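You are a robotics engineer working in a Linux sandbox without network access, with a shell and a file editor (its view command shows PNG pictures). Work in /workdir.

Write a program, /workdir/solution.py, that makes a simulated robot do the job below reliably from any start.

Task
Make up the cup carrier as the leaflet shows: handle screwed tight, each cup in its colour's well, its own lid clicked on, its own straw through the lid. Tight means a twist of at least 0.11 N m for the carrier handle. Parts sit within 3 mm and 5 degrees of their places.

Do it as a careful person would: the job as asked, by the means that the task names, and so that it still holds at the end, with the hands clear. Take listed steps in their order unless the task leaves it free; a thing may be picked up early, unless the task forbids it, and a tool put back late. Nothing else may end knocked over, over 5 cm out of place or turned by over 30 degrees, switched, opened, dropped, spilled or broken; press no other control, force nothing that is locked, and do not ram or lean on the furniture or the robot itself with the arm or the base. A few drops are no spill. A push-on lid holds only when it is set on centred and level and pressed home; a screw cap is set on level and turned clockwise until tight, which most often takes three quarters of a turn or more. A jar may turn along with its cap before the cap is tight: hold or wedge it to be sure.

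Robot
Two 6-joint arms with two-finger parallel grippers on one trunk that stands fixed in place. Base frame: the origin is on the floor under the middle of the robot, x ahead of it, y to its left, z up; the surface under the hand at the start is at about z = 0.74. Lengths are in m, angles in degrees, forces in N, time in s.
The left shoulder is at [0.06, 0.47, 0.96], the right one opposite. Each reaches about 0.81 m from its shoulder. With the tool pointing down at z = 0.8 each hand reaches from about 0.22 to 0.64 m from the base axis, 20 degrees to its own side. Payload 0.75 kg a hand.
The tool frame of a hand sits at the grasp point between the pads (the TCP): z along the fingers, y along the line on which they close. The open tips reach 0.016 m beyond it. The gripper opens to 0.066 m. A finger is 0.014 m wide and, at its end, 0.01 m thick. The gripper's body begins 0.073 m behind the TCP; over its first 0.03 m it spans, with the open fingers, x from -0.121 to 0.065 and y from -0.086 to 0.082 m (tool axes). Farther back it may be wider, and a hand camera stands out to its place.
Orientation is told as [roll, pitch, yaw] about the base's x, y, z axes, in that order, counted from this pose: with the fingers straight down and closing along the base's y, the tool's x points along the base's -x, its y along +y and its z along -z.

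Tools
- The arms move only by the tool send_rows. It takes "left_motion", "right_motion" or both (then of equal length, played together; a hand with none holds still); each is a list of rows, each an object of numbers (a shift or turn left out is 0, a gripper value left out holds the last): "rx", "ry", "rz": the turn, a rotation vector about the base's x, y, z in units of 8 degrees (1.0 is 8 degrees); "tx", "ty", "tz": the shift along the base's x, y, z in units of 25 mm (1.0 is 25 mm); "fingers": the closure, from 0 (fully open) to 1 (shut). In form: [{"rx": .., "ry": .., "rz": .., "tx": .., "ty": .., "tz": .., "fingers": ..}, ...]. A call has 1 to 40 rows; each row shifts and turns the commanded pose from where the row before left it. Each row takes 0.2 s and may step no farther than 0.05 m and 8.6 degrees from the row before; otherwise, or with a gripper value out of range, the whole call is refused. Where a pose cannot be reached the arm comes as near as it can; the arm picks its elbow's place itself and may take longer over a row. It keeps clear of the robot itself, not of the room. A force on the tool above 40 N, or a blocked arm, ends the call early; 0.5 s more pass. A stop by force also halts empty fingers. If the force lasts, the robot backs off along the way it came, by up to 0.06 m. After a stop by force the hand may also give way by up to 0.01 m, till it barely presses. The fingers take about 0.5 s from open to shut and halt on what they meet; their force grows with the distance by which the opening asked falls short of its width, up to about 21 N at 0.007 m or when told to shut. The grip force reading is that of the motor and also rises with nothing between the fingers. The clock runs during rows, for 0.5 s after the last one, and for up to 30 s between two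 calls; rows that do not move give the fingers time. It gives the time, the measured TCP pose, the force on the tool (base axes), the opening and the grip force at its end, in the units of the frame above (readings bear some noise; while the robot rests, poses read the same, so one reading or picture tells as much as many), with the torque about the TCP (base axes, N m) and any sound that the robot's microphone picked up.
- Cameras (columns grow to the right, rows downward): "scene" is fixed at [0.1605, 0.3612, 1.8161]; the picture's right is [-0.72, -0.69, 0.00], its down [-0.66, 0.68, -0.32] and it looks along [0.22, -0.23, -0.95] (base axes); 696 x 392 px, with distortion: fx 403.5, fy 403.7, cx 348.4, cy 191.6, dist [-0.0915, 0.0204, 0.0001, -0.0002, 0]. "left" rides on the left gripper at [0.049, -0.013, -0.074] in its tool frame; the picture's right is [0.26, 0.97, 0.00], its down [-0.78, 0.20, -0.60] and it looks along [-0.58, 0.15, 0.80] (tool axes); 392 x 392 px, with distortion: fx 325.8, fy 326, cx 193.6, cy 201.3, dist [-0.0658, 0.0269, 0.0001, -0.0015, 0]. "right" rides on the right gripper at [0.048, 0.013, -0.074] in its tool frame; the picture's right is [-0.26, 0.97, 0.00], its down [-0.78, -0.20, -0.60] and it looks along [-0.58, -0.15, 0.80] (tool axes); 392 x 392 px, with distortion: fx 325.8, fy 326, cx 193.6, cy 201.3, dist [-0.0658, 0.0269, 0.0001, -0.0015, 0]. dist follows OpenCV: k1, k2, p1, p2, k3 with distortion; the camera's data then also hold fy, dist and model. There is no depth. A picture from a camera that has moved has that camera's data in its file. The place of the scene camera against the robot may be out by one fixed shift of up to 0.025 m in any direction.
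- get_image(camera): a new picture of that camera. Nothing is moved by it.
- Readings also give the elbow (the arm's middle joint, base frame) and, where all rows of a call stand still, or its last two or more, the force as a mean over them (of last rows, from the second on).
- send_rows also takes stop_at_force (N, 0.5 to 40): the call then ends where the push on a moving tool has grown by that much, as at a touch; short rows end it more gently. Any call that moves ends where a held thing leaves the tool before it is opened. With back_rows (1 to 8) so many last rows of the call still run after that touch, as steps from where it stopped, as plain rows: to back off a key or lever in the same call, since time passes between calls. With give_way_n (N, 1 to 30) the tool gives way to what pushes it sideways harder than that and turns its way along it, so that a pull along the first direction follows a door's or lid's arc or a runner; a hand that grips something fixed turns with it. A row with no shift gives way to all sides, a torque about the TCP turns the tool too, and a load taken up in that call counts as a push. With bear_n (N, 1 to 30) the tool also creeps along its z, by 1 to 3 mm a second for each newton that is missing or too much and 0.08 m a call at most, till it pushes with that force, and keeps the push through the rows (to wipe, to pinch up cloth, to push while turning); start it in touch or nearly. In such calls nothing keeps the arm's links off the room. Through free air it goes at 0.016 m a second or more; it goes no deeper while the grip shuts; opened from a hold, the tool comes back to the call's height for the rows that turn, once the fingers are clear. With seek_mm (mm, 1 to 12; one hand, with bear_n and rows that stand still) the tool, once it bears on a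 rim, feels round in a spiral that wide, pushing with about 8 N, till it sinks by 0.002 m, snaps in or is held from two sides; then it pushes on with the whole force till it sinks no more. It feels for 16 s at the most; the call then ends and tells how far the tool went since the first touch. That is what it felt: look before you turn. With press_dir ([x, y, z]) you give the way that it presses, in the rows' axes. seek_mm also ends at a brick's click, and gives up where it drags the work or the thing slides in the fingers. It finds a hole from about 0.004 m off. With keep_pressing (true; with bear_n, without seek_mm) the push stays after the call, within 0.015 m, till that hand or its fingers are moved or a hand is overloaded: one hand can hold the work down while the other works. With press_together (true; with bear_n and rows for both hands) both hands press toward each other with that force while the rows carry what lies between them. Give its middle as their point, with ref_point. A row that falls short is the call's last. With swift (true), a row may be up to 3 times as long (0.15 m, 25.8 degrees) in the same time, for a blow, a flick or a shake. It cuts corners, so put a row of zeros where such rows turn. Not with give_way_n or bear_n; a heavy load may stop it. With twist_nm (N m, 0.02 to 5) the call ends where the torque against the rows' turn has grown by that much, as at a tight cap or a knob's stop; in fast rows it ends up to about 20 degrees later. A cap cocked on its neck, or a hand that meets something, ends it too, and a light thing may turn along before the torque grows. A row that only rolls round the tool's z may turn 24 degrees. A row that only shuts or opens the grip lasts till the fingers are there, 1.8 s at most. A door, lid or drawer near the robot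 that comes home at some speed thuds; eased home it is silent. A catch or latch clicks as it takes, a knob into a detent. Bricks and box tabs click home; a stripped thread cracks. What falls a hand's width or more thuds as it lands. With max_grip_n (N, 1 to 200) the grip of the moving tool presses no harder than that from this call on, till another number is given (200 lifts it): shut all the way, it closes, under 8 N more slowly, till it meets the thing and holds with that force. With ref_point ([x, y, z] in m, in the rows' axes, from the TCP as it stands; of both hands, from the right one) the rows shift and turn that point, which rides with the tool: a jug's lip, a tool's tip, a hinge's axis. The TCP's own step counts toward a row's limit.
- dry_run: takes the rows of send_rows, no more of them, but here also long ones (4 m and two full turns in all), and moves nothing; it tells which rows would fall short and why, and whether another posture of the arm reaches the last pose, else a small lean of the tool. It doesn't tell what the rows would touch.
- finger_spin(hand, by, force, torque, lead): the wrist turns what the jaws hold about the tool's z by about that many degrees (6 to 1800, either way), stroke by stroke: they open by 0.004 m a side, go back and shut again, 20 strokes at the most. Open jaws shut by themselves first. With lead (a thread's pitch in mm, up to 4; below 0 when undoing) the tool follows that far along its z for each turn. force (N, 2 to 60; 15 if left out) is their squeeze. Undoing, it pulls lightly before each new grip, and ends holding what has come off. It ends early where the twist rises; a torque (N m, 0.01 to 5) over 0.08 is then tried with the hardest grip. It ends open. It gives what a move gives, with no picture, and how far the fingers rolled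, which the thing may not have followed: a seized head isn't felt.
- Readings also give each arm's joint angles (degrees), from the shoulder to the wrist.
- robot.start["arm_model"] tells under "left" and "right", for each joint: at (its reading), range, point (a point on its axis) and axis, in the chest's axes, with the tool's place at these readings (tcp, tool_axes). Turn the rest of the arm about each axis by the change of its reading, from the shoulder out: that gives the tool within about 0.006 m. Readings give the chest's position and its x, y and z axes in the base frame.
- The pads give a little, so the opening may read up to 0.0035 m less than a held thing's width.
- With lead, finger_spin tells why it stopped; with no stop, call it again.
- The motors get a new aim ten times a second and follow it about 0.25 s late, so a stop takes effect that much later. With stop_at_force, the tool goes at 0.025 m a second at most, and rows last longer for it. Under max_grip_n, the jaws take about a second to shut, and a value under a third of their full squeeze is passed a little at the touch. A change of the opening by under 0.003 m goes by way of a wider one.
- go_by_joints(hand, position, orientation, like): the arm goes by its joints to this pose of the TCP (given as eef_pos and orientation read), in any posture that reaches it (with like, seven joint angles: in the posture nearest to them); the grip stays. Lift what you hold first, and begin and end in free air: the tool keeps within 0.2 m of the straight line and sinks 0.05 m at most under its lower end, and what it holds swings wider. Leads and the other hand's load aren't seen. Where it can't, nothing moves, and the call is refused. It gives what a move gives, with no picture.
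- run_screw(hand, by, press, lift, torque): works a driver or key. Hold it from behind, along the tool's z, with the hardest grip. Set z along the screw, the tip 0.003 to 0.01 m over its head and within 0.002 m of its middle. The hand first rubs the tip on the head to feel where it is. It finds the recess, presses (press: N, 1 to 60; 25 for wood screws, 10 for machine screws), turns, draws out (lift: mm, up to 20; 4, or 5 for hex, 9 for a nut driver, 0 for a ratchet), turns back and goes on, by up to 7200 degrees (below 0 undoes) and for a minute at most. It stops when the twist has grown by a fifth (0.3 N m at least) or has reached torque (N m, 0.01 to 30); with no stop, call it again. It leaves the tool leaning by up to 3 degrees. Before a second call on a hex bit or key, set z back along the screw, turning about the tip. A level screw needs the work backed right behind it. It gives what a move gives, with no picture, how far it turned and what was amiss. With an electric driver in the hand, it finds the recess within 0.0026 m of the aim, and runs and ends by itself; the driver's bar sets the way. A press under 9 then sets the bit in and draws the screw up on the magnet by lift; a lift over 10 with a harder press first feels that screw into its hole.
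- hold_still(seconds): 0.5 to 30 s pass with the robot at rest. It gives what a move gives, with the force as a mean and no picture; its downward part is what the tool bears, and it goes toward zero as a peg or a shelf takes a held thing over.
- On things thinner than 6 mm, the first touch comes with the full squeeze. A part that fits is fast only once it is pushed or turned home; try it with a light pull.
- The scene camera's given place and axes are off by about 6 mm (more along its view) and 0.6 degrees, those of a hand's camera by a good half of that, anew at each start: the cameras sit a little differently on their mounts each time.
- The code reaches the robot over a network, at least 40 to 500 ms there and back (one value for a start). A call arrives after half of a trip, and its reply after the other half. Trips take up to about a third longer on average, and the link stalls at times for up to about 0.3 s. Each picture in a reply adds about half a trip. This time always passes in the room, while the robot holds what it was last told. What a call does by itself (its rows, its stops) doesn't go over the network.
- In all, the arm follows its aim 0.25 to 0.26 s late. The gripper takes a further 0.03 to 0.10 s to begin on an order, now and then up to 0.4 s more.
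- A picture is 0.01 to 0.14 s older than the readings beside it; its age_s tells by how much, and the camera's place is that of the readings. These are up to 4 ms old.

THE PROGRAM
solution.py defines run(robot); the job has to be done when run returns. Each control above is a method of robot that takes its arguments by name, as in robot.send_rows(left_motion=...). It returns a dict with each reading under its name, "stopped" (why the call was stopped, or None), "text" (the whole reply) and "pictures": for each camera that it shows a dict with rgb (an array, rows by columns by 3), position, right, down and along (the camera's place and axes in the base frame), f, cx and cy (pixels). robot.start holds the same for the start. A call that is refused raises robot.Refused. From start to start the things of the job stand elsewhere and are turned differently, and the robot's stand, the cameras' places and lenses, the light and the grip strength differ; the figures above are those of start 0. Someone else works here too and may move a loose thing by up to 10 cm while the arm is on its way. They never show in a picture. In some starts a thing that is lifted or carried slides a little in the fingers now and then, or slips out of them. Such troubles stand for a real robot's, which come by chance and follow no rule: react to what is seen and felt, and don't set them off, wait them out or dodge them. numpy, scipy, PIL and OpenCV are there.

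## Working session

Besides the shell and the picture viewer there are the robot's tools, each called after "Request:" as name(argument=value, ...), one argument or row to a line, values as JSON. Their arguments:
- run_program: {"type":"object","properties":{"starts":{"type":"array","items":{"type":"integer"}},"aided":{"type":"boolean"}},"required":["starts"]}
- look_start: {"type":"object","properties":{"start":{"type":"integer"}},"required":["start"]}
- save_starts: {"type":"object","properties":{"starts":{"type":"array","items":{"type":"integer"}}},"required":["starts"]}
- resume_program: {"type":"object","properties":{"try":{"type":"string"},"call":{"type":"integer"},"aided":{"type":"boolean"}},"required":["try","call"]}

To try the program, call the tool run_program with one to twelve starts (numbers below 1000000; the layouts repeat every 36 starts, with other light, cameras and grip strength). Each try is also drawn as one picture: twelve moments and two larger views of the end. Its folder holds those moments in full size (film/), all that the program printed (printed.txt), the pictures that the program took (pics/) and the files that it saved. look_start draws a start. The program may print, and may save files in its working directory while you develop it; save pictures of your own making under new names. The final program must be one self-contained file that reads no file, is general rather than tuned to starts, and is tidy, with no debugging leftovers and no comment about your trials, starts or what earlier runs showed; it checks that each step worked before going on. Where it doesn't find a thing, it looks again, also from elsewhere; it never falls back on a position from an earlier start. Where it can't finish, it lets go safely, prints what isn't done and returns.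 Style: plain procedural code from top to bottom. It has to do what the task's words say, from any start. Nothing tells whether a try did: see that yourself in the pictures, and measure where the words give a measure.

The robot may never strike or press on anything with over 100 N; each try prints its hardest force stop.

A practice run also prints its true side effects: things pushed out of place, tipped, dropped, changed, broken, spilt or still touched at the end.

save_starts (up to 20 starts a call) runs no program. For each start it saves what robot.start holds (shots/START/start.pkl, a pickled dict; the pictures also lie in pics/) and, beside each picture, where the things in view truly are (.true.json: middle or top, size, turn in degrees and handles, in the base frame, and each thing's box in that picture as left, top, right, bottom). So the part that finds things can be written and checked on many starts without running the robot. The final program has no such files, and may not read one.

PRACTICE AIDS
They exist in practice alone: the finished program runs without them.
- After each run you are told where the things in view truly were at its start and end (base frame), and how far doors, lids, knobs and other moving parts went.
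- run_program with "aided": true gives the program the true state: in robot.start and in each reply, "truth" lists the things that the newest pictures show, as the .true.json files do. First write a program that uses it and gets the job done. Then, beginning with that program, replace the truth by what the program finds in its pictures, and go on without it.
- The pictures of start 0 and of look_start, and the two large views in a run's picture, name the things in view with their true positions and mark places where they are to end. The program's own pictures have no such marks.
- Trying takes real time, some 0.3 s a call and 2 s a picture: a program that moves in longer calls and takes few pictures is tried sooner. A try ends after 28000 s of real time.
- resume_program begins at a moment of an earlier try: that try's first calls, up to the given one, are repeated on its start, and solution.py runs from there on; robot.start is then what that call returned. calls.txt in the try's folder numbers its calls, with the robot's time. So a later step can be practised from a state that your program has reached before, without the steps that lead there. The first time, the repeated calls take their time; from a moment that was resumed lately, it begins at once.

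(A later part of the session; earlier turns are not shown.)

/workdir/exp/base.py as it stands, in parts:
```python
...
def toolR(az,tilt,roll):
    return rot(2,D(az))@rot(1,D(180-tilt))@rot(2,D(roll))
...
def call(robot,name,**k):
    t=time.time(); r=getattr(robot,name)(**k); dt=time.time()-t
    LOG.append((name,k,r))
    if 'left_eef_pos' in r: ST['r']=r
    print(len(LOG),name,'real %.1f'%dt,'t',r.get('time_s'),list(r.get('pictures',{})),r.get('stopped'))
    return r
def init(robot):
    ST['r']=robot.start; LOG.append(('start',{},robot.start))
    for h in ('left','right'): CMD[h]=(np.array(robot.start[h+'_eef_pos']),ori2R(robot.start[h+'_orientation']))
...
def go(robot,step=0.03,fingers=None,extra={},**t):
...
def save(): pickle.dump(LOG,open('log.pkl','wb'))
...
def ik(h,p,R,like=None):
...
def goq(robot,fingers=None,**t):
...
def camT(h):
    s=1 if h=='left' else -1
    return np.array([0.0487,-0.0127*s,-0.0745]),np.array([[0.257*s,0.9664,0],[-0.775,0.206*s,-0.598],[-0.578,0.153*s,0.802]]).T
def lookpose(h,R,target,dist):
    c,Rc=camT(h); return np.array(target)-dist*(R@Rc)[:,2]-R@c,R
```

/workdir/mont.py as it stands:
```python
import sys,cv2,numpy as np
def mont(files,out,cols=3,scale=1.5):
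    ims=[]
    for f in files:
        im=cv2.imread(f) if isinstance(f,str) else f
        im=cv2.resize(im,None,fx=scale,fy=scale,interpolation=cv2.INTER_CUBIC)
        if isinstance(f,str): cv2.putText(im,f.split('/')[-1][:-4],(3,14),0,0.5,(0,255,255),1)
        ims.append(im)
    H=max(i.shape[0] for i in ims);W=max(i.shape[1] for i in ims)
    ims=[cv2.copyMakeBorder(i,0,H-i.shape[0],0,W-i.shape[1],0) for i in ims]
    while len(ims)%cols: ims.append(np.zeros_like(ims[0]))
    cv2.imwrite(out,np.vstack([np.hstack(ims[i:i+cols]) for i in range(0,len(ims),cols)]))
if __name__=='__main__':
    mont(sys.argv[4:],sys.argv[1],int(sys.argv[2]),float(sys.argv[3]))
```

Request:
run_program(
  starts=[3],
  aided=true,
)

```text
start 3: the program crashed; ended at 60 s after 49 calls; force stops 0; side effects: none; picture: runs/006_start3/film.png
truly, at the start (base frame, m): cup carrier middle [0.363, 0.138, 0.763], turned 81.0 degrees; juice cup middle [0.53, 0.338, 0.807], turned -89.0 degrees; cup straw middle [0.431, -0.129, 0.835], turned -91.0 degrees; juice cup middle [0.499, 0.463, 0.807], turned -79.0 degrees; cup straw middle [0.521, -0.065, 0.835], turned -91.0 degrees; juice cup middle [0.407, 0.466, 0.807], turned 160.0 degrees; cup straw middle [0.431, -0.059, 0.835], turned -91.0 degrees; carrier handle middle [0.523, 0.171, 0.84], turned 88.0 degrees; cup lid middle [0.284, 0.474, 0.759], turned -102.0 degrees; cup lid middle [0.417, -0.227, 0.759], turned -60.0 degrees; cup lid middle [0.307, -0.057, 0.759], turned 71.0 degrees; lid board middle [0.421, -0.134, 0.764], turned -91.0 degrees; cup board middle [0.43, 0.392, 0.744], turned -89.0 degrees; carrier leaflet middle [0.708, 0.133, 0.873], turned -90.0 degrees
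truly, at the end (base frame, m): cup carrier middle [0.363, 0.138, 0.763], turned 81.0 degrees; juice cup middle [0.53, 0.338, 0.807], turned -89.0 degrees; cup straw middle [0.431, -0.129, 0.835], turned -91.0 degrees; juice cup middle [0.499, 0.463, 0.807], turned -79.0 degrees; cup straw middle [0.521, -0.065, 0.835], turned -91.0 degrees; juice cup middle [0.407, 0.466, 0.807], turned 160.0 degrees; cup straw middle [0.431, -0.059, 0.835], turned -91.0 degrees; carrier handle middle [0.523, 0.171, 0.84], turned 88.0 degrees; cup lid middle [0.284, 0.474, 0.759], turned -102.0 degrees; cup lid middle [0.417, -0.227, 0.759], turned -60.0 degrees; cup lid middle [0.307, -0.057, 0.759], turned 71.0 degrees; cup board middle [0.43, 0.392, 0.744], turned -89.0 degrees; scrap tray middle [0.485, 0.71, 0.755], turned -90.0 degrees
Traceback (most recent call last):
  File "solution.py", line 117, in run
    goq(robot,right=ik('right',[0.36,-0.02,1.05],toolR(0,0,0)))
    ~~~^^^^^^^^^^^^^^^^^^^^^^^^^^^^^^^^^^^^^^^^^^^^^^^^^^^^^^^^
  File "solution.py", line 67, in goq
    P=[fk(h,qa+(q-qa)*u) for u in np.linspace(0,1,11)]
                ~^~~
TypeError: unsupported operand type(s) for -: 'NoneType' and 'float'
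```

```bash
cd /workdir; grep -E "^VIEW|^F " runs/006_start3/log.txt | cut -c1-90; python3 mont.py v/a.png 4 1.25 $(ls runs/006_start3/pics/*.png | tail -n +4 | head -14);  python3 mont.py v/b.png 4 1.25 $(ls runs/006_start3/pics/*.png | tail -n +18 | head -8)
```

```text
VIEW left [0.284, 0.474, 0.759] [0.233 0.46  0.857] [-5.66022788e-02 -3.45649858e-01  2.67
VIEW left [0.284, 0.474, 0.759] [0.263 0.468 0.805] [-9.06060187e-03 -3.88660031e-02  2.64
VIEW left [0.284, 0.474, 0.759] [0.233 0.466 0.808] [-0.04287006 -0.28841576  2.97279227  
VIEW left [0.407, 0.466, 0.82] [0.346 0.45  0.935] [-7.14074974e-02 -1.44116372e-01  2.165
VIEW left [0.407, 0.466, 0.8] [0.319 0.452 0.867] [-0.10144745 -0.30333298  2.67921813  0.
VIEW left [0.363, 0.138, 0.763] [0.294 0.186 0.913] [-8.80873136e-01  1.37684383e-01  1.90
VIEW left [0.363, 0.138, 0.763] [0.332 0.16  0.835] [-8.51107893e-01  3.98444254e-01  1.80
VIEW left [0.363, 0.138, 0.763] [0.318 0.177 0.818] [-0.84503576  0.24324671  2.20556213 -
VIEW left [0.523, 0.171, 0.83] [0.386 0.224 0.937] [-6.79664608e-01  1.98686852e-03  2.062
VIEW left [0.523, 0.171, 0.76] [0.451 0.197 0.841] [-0.6205588   0.4340306   1.75073125  0
VIEW left [0.523, 0.171, 0.92] [0.454 0.2   0.952] [-0.63024766  0.09766306  1.98893185  0
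VIEW right [0.431, -0.129, 0.9] [ 0.38  -0.159  0.955] [ 0.78443618  0.12680645  1.8091423
VIEW right [0.431, -0.129, 0.82] [ 0.326 -0.191  0.926] [ 0.83423006 -0.01216546  2.094058
VIEW right [0.417, -0.227, 0.759] [ 0.376 -0.241  0.816] [ 0.63728356  0.3058314   2.06575Traceback (most recent call last):
  File "/workdir/mont.py", line 14, in <module>
    mont(sys.argv[4:],sys.argv[1],int(sys.argv[2]),float(sys.argv[3]))
    ~~~~^^^^^^^^^^^^^^^^^^^^^^^^^^^^^^^^^^^^^^^^^^^^^^^^^^^^^^^^^^^^^^
  File "/workdir/mont.py", line 9, in mont
    H=max(i.shape[0] for i in ims);W=max(i.shape[1] for i in ims)
ValueError: max() iterable argument is empty
```

View /workdir/v/a.png

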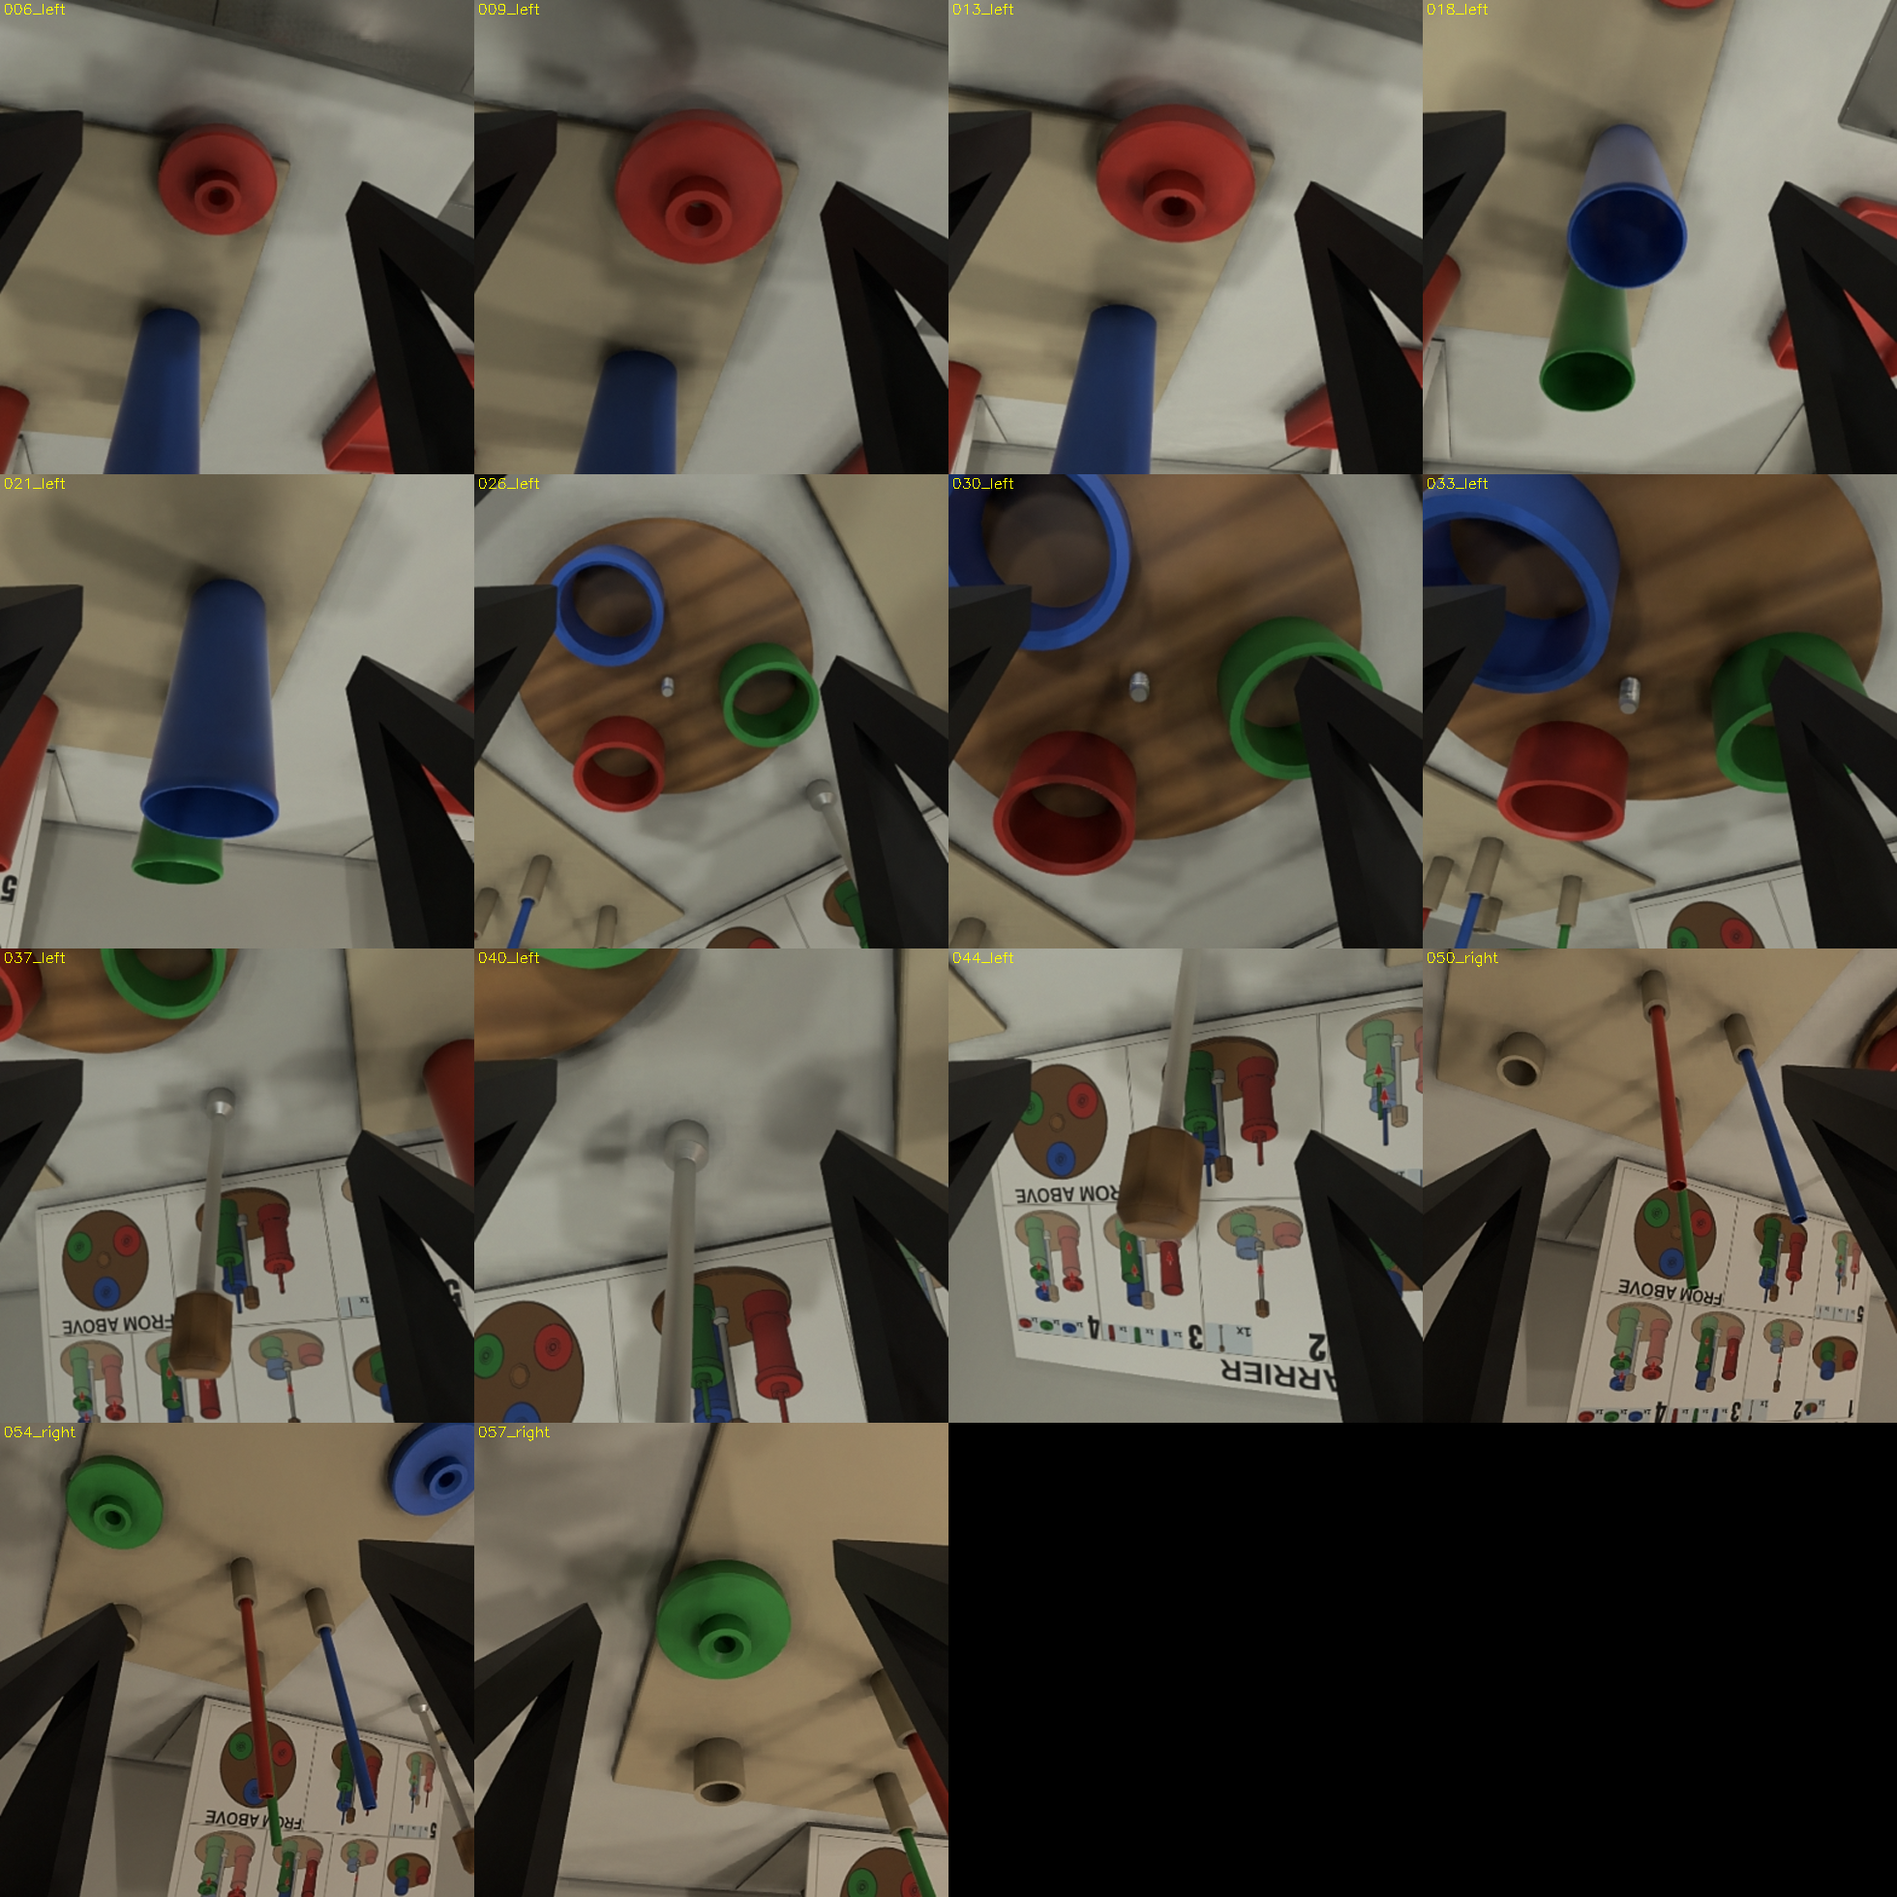

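View /workdir/v/b.png

```text
The path /workdir/v/b.png does not exist. Please provide a valid path.
```

```bash
cd /workdir; cat >> exp/base.py <<'E'
import builtins
_f=open('log.txt','w') if os.path.exists('.link') else None
def print(*a,**k): builtins.print(*a,**k,file=_f,flush=True)
E
cat > exp/e4.py <<'E'
def run(robot):
    init(robot); rng=np.random.default_rng(1)
    go(robot,left=(CMD['left'][0]*[1,1,0]+[0,0,1.08],CMD['left'][1]),right=(CMD['right'][0]*[1,1,0]+[0,0,1.08],CMD['right'][1]))
    home={'left':ik('left',[0.35,0.47,1.1],toolR(0,0,0)),'right':ik('right',[0.35,-0.47,1.1],toolR(0,0,0))}
    goq(robot,**home)
    def view(h,target,dist,az,tilt,roll):
        p,R=lookpose(h,toolR(az,tilt,roll),target,dist); p=p+R@camT(h)[1][:,1]*0.1*dist
        q=ik(h,p,R); print('VIEW',h,target,p.round(3),q)
        if q is None: return
        goq(robot,**{h:q}); call(robot,'hold_still',seconds=0.5); call(robot,'get_image',camera=h)
    P=[0.30,-0.02,1.03]
    goq(robot,right=ik('right',P,toolR(0,0,0)))
    view('left',[0.30,-0.02,1.11],0.28,-80,55,0)
    for az in (45,90,135,180):
        goq(robot,right=ik('right',P,toolR(az,0,0))); call(robot,'get_image',camera='left')
    goq(robot,right=ik('right',P,toolR(90,0,0)),fingers=1); call(robot,'get_image',camera='left')
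    goq(robot,right=ik('right',[0.30,-0.05,1.13],toolR(90,80,0)),fingers=0); call(robot,'get_image',camera='left')
    goq(robot,right=ik('right',[0.30,-0.05,1.13],toolR(90,60,0)),fingers=0); call(robot,'get_image',camera='left')
    goq(robot,right=home['right'])
    for f in np.arange(0.1,1.01,0.1):
        r=call(robot,'send_rows',left_motion=[dict(fingers=f)]*3,right_motion=[dict(fingers=f)]*3); print('F',f,r['left_finger_gap'],r['left_grasp_force'],r['right_finger_gap']); call(robot,'get_image',camera='left')
    # fine stepping
    goq(robot,left=ik('left',[0.42,0.15,0.98],toolR(-40,0,0)))
    for ax in ('tx','ty','tz'):
        for s in [1]*8+[-1]*10:
            r=call(robot,'send_rows',left_motion=[{ax:s*0.04}]); print('S',ax,s,r['left_eef_pos'],r['left_orientation'],r['left_contact_force'],r['left_joint angles'])
    save()
E
cat exp/base.py exp/e4.py > solution.py
```

```text
(no output)
```

Request:
run_program(
  starts=[3],
)

```text
start 3: the program ran to its end; ended at 105 s after 96 calls; force stops 0; side effects: none; picture: runs/007_start3/film.png
truly, at the start (base frame, m): cup carrier middle [0.363, 0.138, 0.763], turned 81.0 degrees; juice cup middle [0.53, 0.338, 0.807], turned -89.0 degrees; cup straw middle [0.431, -0.129, 0.835], turned -91.0 degrees; juice cup middle [0.499, 0.463, 0.807], turned -79.0 degrees; cup straw middle [0.521, -0.065, 0.835], turned -91.0 degrees; juice cup middle [0.407, 0.466, 0.807], turned 160.0 degrees; cup straw middle [0.431, -0.059, 0.835], turned -91.0 degrees; carrier handle middle [0.523, 0.171, 0.84], turned 88.0 degrees; cup lid middle [0.284, 0.474, 0.759], turned -102.0 degrees; cup lid middle [0.417, -0.227, 0.759], turned -60.0 degrees; cup lid middle [0.307, -0.057, 0.759],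 turned 71.0 degrees; lid board middle [0.421, -0.134, 0.764], turned -91.0 degrees; cup board middle [0.43, 0.392, 0.744], turned -89.0 degrees; carrier leaflet middle [0.708, 0.133, 0.873], turned -90.0 degrees
truly, at the end (base frame, m): cup carrier middle [0.363, 0.138, 0.763], turned 81.0 degrees; juice cup middle [0.53, 0.338, 0.807], turned -89.0 degrees; cup straw middle [0.431, -0.129, 0.835], turned -91.0 degrees; juice cup middle [0.499, 0.463, 0.807], turned -79.0 degrees; cup straw middle [0.521, -0.065, 0.835], turned -91.0 degrees; juice cup middle [0.407, 0.466, 0.807], turned 160.0 degrees; cup straw middle [0.431, -0.059, 0.835], turned -91.0 degrees; carrier handle middle [0.523, 0.171, 0.84], turned 88.0 degrees; cup lid middle [0.284, 0.474, 0.759], turned -102.0 degrees; cup lid middle [0.417, -0.227, 0.759], turned -60.0 degrees; cup lid middle [0.307, -0.057, 0.759], turned 71.0 degrees; carrier leaflet middle [0.708, 0.133, 0.873], turned -90.0 degrees; cup board middle [0.43, 0.392, 0.744], turned -89.0 degrees; lid board middle [0.421, -0.134, 0.764], turned -91.0 degrees
```

```bash
cd /workdir; grep -E "^VIEW|^F |^S " runs/007_start3/log.txt | cut -c1-150; python3 mont.py v/a.png 4 1.2 $(ls runs/007_start3/pics/*.png | tail -n +4 | head -8)
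```

```text
VIEW left [0.3, -0.02, 1.11] [0.243 0.162 1.131] [-0.75942252 -0.48403661  2.08198181 -0.71991398  0.83131085  0.93497545]
F 0.1 0.059 0.0 0.0596
F 0.2 0.0529 0.1 0.0527
F 0.30000000000000004 0.0459 0.1 0.0468
F 0.4 0.0398 0.1 0.0398
F 0.5 0.0329 0.1 0.0326
F 0.6 0.0259 0.0 0.0268
F 0.7000000000000001 0.0201 0.2 0.0195
F 0.8 0.013 0.1 0.0138
F 0.9 0.0059 0.0 0.0071
F 1.0 0.0 24.9 0.0
S tx 1 [0.4175, 0.1507, 0.9801] [-0.9, 0.2, -40.2] [-8.0, 7.8, -3.9] [41.4, 25.1, 0.0, 70.0, 0.9, 85.1, 1.1]
S tx 1 [0.4184, 0.1507, 0.9798] [-0.9, 0.2, -40.1] [-9.0, 6.9, -3.8] [41.3, 25.3, 0.0, 69.8, 0.9, 85.2, 1.1]
S tx 1 [0.4193, 0.1506, 0.9794] [-0.9, 0.2, -40.0] [-7.9, 8.8, -3.6] [41.3, 25.4, 0.0, 69.6, 0.9, 85.2, 1.1]
S tx 1 [0.4205, 0.1509, 0.9798] [-0.9, 0.2, -40.0] [-9.2, 7.6, -3.3] [41.2, 25.6, 0.0, 69.3, 0.9, 85.4, 1.1]
S tx 1 [0.4212, 0.151, 0.9794] [-0.9, 0.2, -40.0] [-8.1, 6.8, -3.6] [41.1, 25.7, 0.0, 69.1, 0.9, 85.4, 1.0]
S tx 1 [0.4222, 0.1509, 0.98] [-0.9, 0.2, -40.0] [-8.5, 7.8, -3.8] [41.0, 25.9, 0.0, 68.8, 0.9, 85.6, 0.9]
S tx 1 [0.4233, 0.1506, 0.9797] [-0.9, 0.2, -40.0] [-8.2, 7.8, -3.3] [40.9, 26.0, 0.0, 68.5, 0.9, 85.6, 0.8]
S tx 1 [0.4245, 0.1506, 0.9797] [-0.9, 0.2, -40.0] [-8.8, 6.4, -3.9] [40.9, 26.2, 0.0, 68.2, 0.9, 85.7, 0.8]
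S tx -1 [0.4245, 0.1506, 0.9797] [-0.9, 0.1, -40.0] [-3.1, 2.0, 0.0] [40.9, 26.3, 0.0, 68.2, 0.9, 85.7, 0.8]
S tx -1 [0.4246, 0.1506, 0.9797] [-0.9, 0.2, -40.0] [-1.1, 1.5, 0.4] [40.9, 26.3, 0.0, 68.2, 0.9, 85.7, 0.8]
S tx -1 [0.4245, 0.1506, 0.9796] [-0.9, 0.2, -40.0] [1.8, -1.4, 2.7] [40.9, 26.3, 0.0, 68.2, 0.9, 85.7, 0.8]
S tx -1 [0.4243, 0.1507, 0.9793] [-0.9, 0.2, -40.0] [4.9, -3.5, 3.6] [40.9, 26.3, 0.0, 68.3, 0.9, 85.7, 0.8]
S tx -1 [0.4231, 0.1513, 0.9778] [-0.9, 0.5, -40.0] [6.5, -4.5, 2.9] [40.9, 26.3, 0.0, 68.6, 0.9, 85.7, 0.8]
S tx -1 [0.4217, 0.1509, 0.9758] [-0.9, 0.7, -40.0] [7.7, -6.7, 1.4] [41.1, 26.2, 0.0, 69.0, 0.9, 85.5, 0.9]
S tx -1 [0.4216, 0.1509, 0.9758] [-0.9, 0.7, -40.0] [7.7, -5.6, 1.3] [41.1, 26.2, 0.0, 69.0, 0.9, 85.5, 1.0]
S tx -1 [0.4204, 0.1508, 0.9747] [-0.8, 0.9, -40.0] [9.0, -6.6, 2.9] [41.2, 26.2, 0.0, 69.2, 0.9, 85.5, 1.1]
S tx -1 [0.4187, 0.1515, 0.9712] [-0.8, 1.3, -40.0] [9.8, -8.7, 2.0] [41.2, 26.2, 0.0, 69.9, 0.9, 85.2, 1.2]
S tx -1 [0.4186, 0.1515, 0.9712] [-0.8, 1.3, -40.0] [9.7, -8.5, 1.2] [41.3, 26.2, 0.0, 70.0, 0.9, 85.2, 1.2]
S ty 1 [0.4183, 0.1517, 0.9709] [-0.8, 1.4, -40.0] [10.8, -9.2, 1.0] [41.3, 26.1, 0.0, 70.1, 0.9, 85.2, 1.2]
S ty 1 [0.4173, 0.1524, 0.9703] [-0.8, 1.4, -40.0] [10.4, -9.4, 1.8] [41.3, 26.0, 0.0, 70.4, 0.9, 85.0, 1.2]
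S ty 1 [0.4169, 0.1528, 0.9699] [-0.8, 1.4, -40.0] [11.2, -9.3, 0.9] [41.3, 25.9, 0.0, 70.7, 0.9, 84.9, 1.2]
S ty 1 [0.4159, 0.1539, 0.97] [-0.8, 1.4, -39.9] [10.2, -9.1, 1.6] [41.3, 25.6, 0.0, 71.2, 0.9, 84.7, 1.2]
S ty 1 [0.4159, 0.154, 0.9701] [-0.8, 1.4, -40.0] [8.3, -7.7, 0.8] [41.3, 25.5, 0.0, 71.2, 0.9, 84.7, 1.1]
S ty 1 [0.4167, 0.1551, 0.9708] [-0.8, 1.4, -40.0] [10.5, -9.2, 1.0] [41.1, 25.4, 0.0, 71.3, 0.9, 84.7, 1.0]
S ty 1 [0.4163, 0.156, 0.9706] [-0.8, 1.4, -40.0] [10.1, -9.1, 1.7] [41.0, 25.3, 0.0, 71.5, 0.9, 84.6, 0.9]
S ty 1 [0.4165, 0.1572, 0.9714] [-0.8, 1.3, -40.0] [10.3, -9.1, 1.8] [40.9, 25.1, 0.0, 71.7, 0.9, 84.6, 0.8]
S ty -1 [0.4164, 0.1572, 0.9715] [-0.8, 1.3, -40.0] [4.5, -4.3, -1.0] [40.9, 25.0, 0.0, 71.7, 0.8, 84.6, 0.8]
S ty -1 [0.4165, 0.1572, 0.9717] [-0.8, 1.3, -40.0] [1.9, -1.0, -1.1] [40.9, 25.0, 0.0, 71.7, 0.8, 84.6, 0.8]
S ty -1 [0.4165, 0.1572, 0.9719] [-0.8, 1.2, -40.0] [3.4, -2.6, -1.1] [40.9, 25.0, 0.0, 71.7, 0.8, 84.6, 0.8]
S ty -1 [0.4164, 0.1568, 0.972] [-0.8, 1.2, -40.0] [-0.3, 1.1, -3.4] [40.9, 25.0, 0.0, 71.7, 0.8, 84.6, 0.8]
S ty -1 [0.4162, 0.1562, 0.9729] [-0.8, 1.1, -40.0] [-2.6, 3.0, -3.6] [41.0, 25.0, 0.0, 71.6, 0.8, 84.6, 0.9]
S ty -1 [0.4162, 0.1556, 0.9732] [-0.8, 1.0, -40.0] [-2.5, 2.9, -3.2] [41.1, 25.0, 0.0, 71.5, 0.8, 84.6, 1.0]
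S ty -1 [0.4163, 0.1539, 0.9755] [-0.8, 0.7, -40.0] [-5.2, 5.1, -3.4] [41.2, 25.0, 0.0, 71.1, 0.8, 84.7, 1.1]
S ty -1 [0.4161, 0.1533, 0.9759] [-0.8, 0.7, -40.0] [-6.6, 5.6, -3.5] [41.3, 25.0, 0.0, 71.0, 0.8, 84.7, 1.2]
S ty -1 [0.4161, 0.1523, 0.9768] [-0.8, 0.6, -40.0] [-6.4, 5.1, -3.6] [41.4, 25.0, 0.0, 70.8, 0.8, 84.8, 1.3]
S ty -1 [0.4162, 0.1517, 0.9777] [-0.8, 0.4, -40.0] [-7.1, 6.4, -3.7] [41.5, 25.0, 0.0, 70.7, 0.8, 84.8, 1.4]
S tz 1 [0.416, 0.1506, 0.9794] [-0.8, 0.3, -39.9] [-8.5, 6.8, -4.4] [41.5, 25.0, 0.0, 70.3, 0.8, 85.1, 1.5]
S tz 1 [0.4165, 0.1504, 0.981] [-0.8, 0.3, -40.0] [-8.1, 7.5, -4.0] [41.5, 25.0, 0.0, 70.0, 0.8, 85.3, 1.5]
S tz 1 [0.4165, 0.1504, 0.9822] [-0.8, 0.3, -40.0] [-5.8, 5.6, -2.6] [41.5, 25.0, 0.0, 69.8, 0.8, 85.5, 1.5]
S tz 1 [0.4164, 0.1505, 0.9822] [-0.8, 0.3, -40.0] [-3.7, 3.0, -2.5] [41.5, 25.0, 0.0, 69.7, 0.8, 85.6, 1.5]
S tz 1 [0.4161, 0.1507, 0.9827] [-0.8, 0.4, -40.0] [-6.9, 6.9, -3.5] [41.5, 25.0, 0.0, 69.6, 0.8, 85.8, 1.5]
S tz 1 [0.4167, 0.1503, 0.9848] [-0.8, 0.3, -40.0] [-7.9, 7.0, -4.1] [41.5, 25.0, 0.0, 69.2, 0.8, 86.1, 1.5]
S tz 1 [0.4167, 0.1503, 0.985] [-0.8, 0.3, -40.0] [-2.6, 3.1, -1.7] [41.5, 25.0, 0.0, 69.2, 0.8, 86.1, 1.5]
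S tz 1 [0.4163, 0.1506, 0.9851] [-0.8, 0.5, -40.0] [-5.7, 4.3, -3.6] [41.6, 25.0, 0.0, 69.1, 0.8, 86.3, 1.5]
S tz -1 [0.4164, 0.1505, 0.9852] [-0.8, 0.4, -40.0] [-7.1, 6.0, -3.6] [41.6, 25.0, 0.0, 69.1, 0.8, 86.3, 1.5]
S tz -1 [0.4165, 0.1504, 0.9853] [-0.8, 0.4, -40.0] [-6.5, 4.5, -0.4] [41.6, 25.1, 0.0, 69.1, 0.8, 86.3, 1.5]
S tz -1 [0.4165, 0.1501, 0.9852] [-0.8, 0.4, -40.0] [-4.1, 3.6, -0.1] [41.6, 25.1, 0.0, 69.1, 0.8, 86.3, 1.5]
S tz -1 [0.4171, 0.1496, 0.9854] [-0.8, 0.2, -40.0] [1.6, -1.4, 3.0] [41.6, 25.1, 0.0, 69.1, 0.8, 86.1, 1.5]
S tz -1 [0.4175, 0.1492, 0.9853] [-0.8, 0.0, -40.0] [2.7, -1.6, 3.7] [41.6, 25.1, 0.0, 69.1, 0.8, 85.9, 1.5]
S tz -1 [0.4175, 0.1494, 0.9838] [-0.8, 0.0, -40.0] [2.4, -2.0, 3.6] [41.6, 25.1, 0.0, 69.3, 0.8, 85.6, 1.5]
S tz -1 [0.4174, 0.1494, 0.9836] [-0.8, 0.1, -40.0] [2.9, -1.8, 3.2] [41.6, 25.1, 0.0, 69.4, 0.8, 85.6, 1.5]
S tz -1 [0.4171, 0.1496, 0.982] [-0.8, 0.1, -40.0] [2.7, -2.7, 1.9] [41.6, 25.1, 0.0, 69.6, 0.8, 85.4, 1.5]
S tz -1 [0.4174, 0.1493, 0.9818] [-0.8, 0.0, -40.0] [1.6, -0.9, 2.9] [41.6, 25.1, 0.0, 69.6, 0.8, 85.3, 1.5]
S tz -1 [0.4173, 0.1493, 0.9804] [-0.8, 0.0, -40.0] [2.3, -1.4, 2.7] [41.6, 25.1, 0.0, 69.9, 0.8, 85.0, 1.5]
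```

View /workdir/v/a.png

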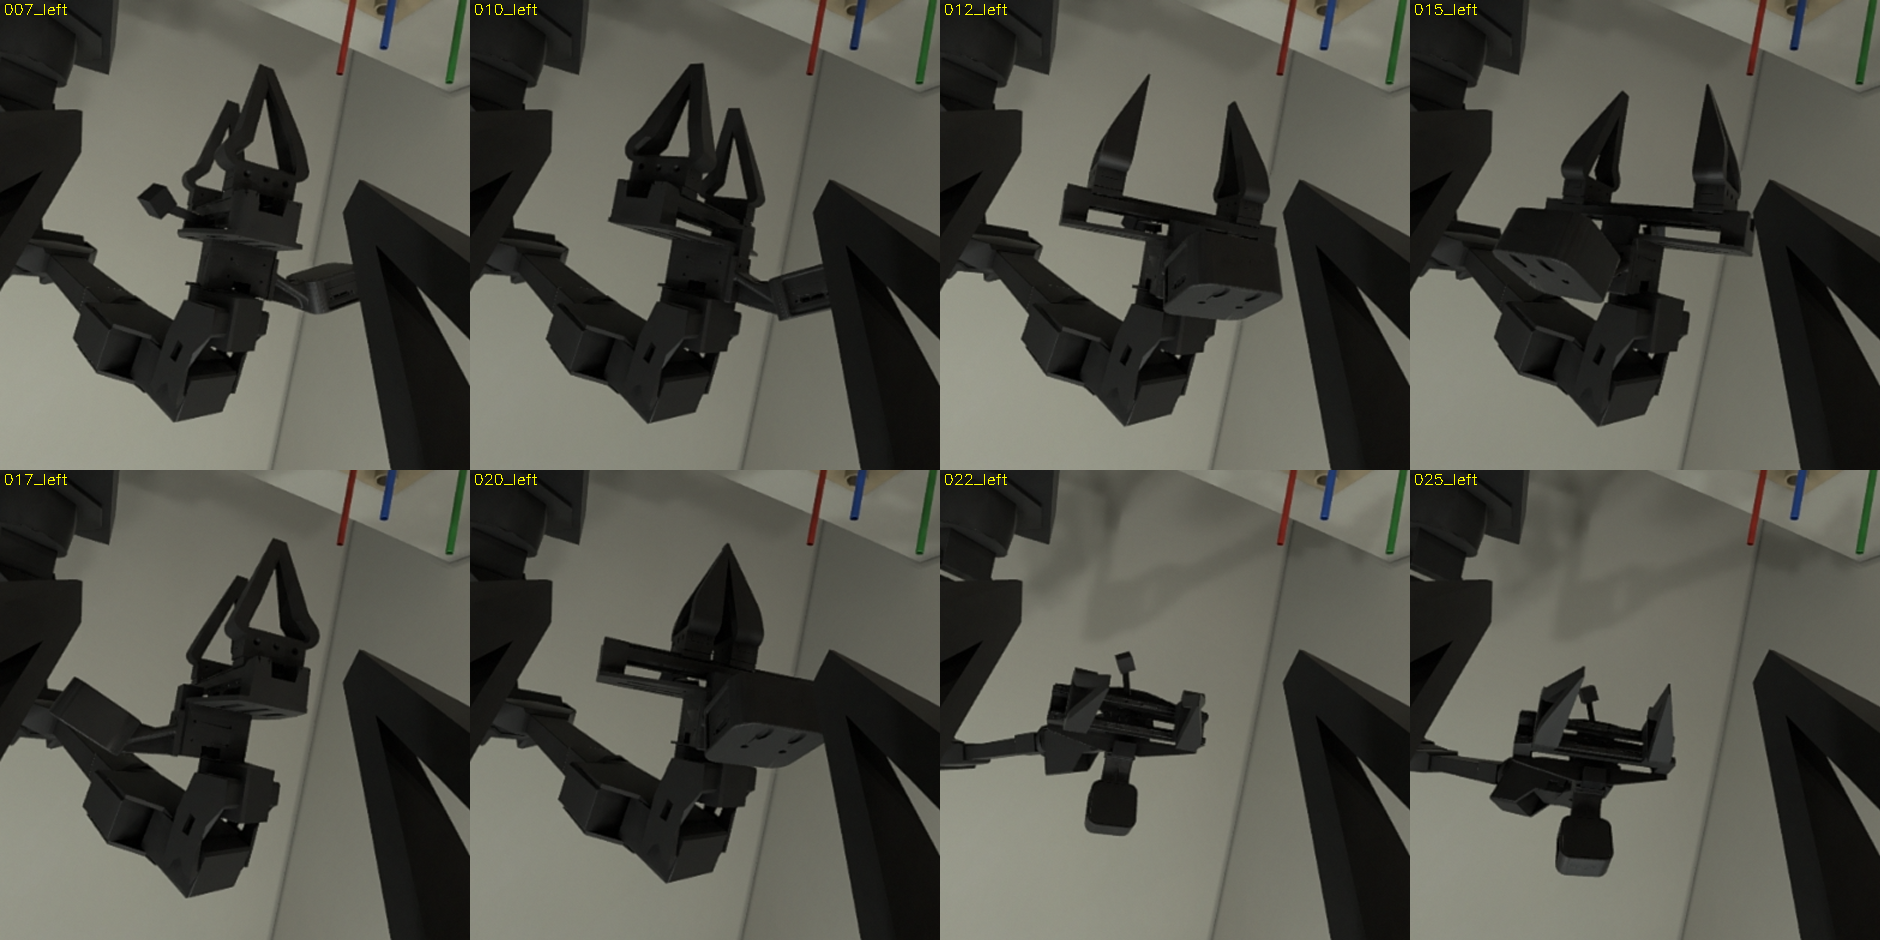

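```bash
cd /workdir
python3 - <<'E'
import pickle,json,cv2,numpy as np
import matplotlib
E
python3 - <<'E'
import pickle,json,cv2,numpy as np
# log-chroma histograms of hand + scene pictures
tiles=[]
for s in [0,1,7,9,20,22,26,33]:
    st=pickle.load(open(f'/workdir/shots/{s}/start.pkl','rb'))
    row=[]
    for c in ['scene','left','right']:
        im=st['pictures'][c]['rgb'].astype(np.float32)
        im=cv2.GaussianBlur(im,(0,0),0.7)
        px=im.reshape(-1,3); px=px[px.max(1)>35]
        u=np.log((px[:,0]+4)/(px[:,1]+4)); v=np.log((px[:,2]+4)/(px[:,1]+4))
        T=np.full((240,240,3),255,np.uint8)
        cv2.line(T,(110,0),(110,240),(200,200,200));cv2.line(T,(0,120),(240,120),(200,200,200))
        for g in (-1,1): cv2.line(T,(110+60*g,0),(110+60*g,240),(230,230,230));cv2.line(T,(0,120+60*g),(240,120+60*g),(230,230,230))
        x=np.clip((u*60+110).astype(int),0,239); y=np.clip((120-v*60).astype(int),0,239)
        T[y,x]=np.clip(px[:,::-1]*1.3,0,255)
        row.append(T)
    tiles.append(np.vstack(row))
cv2.imwrite('/workdir/v/a.png',np.hstack(tiles))
E
```

```text
Traceback (most recent call last):
  File "<stdin>", line 2, in <module>
ModuleNotFoundError: No module named 'matplotlib'
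```

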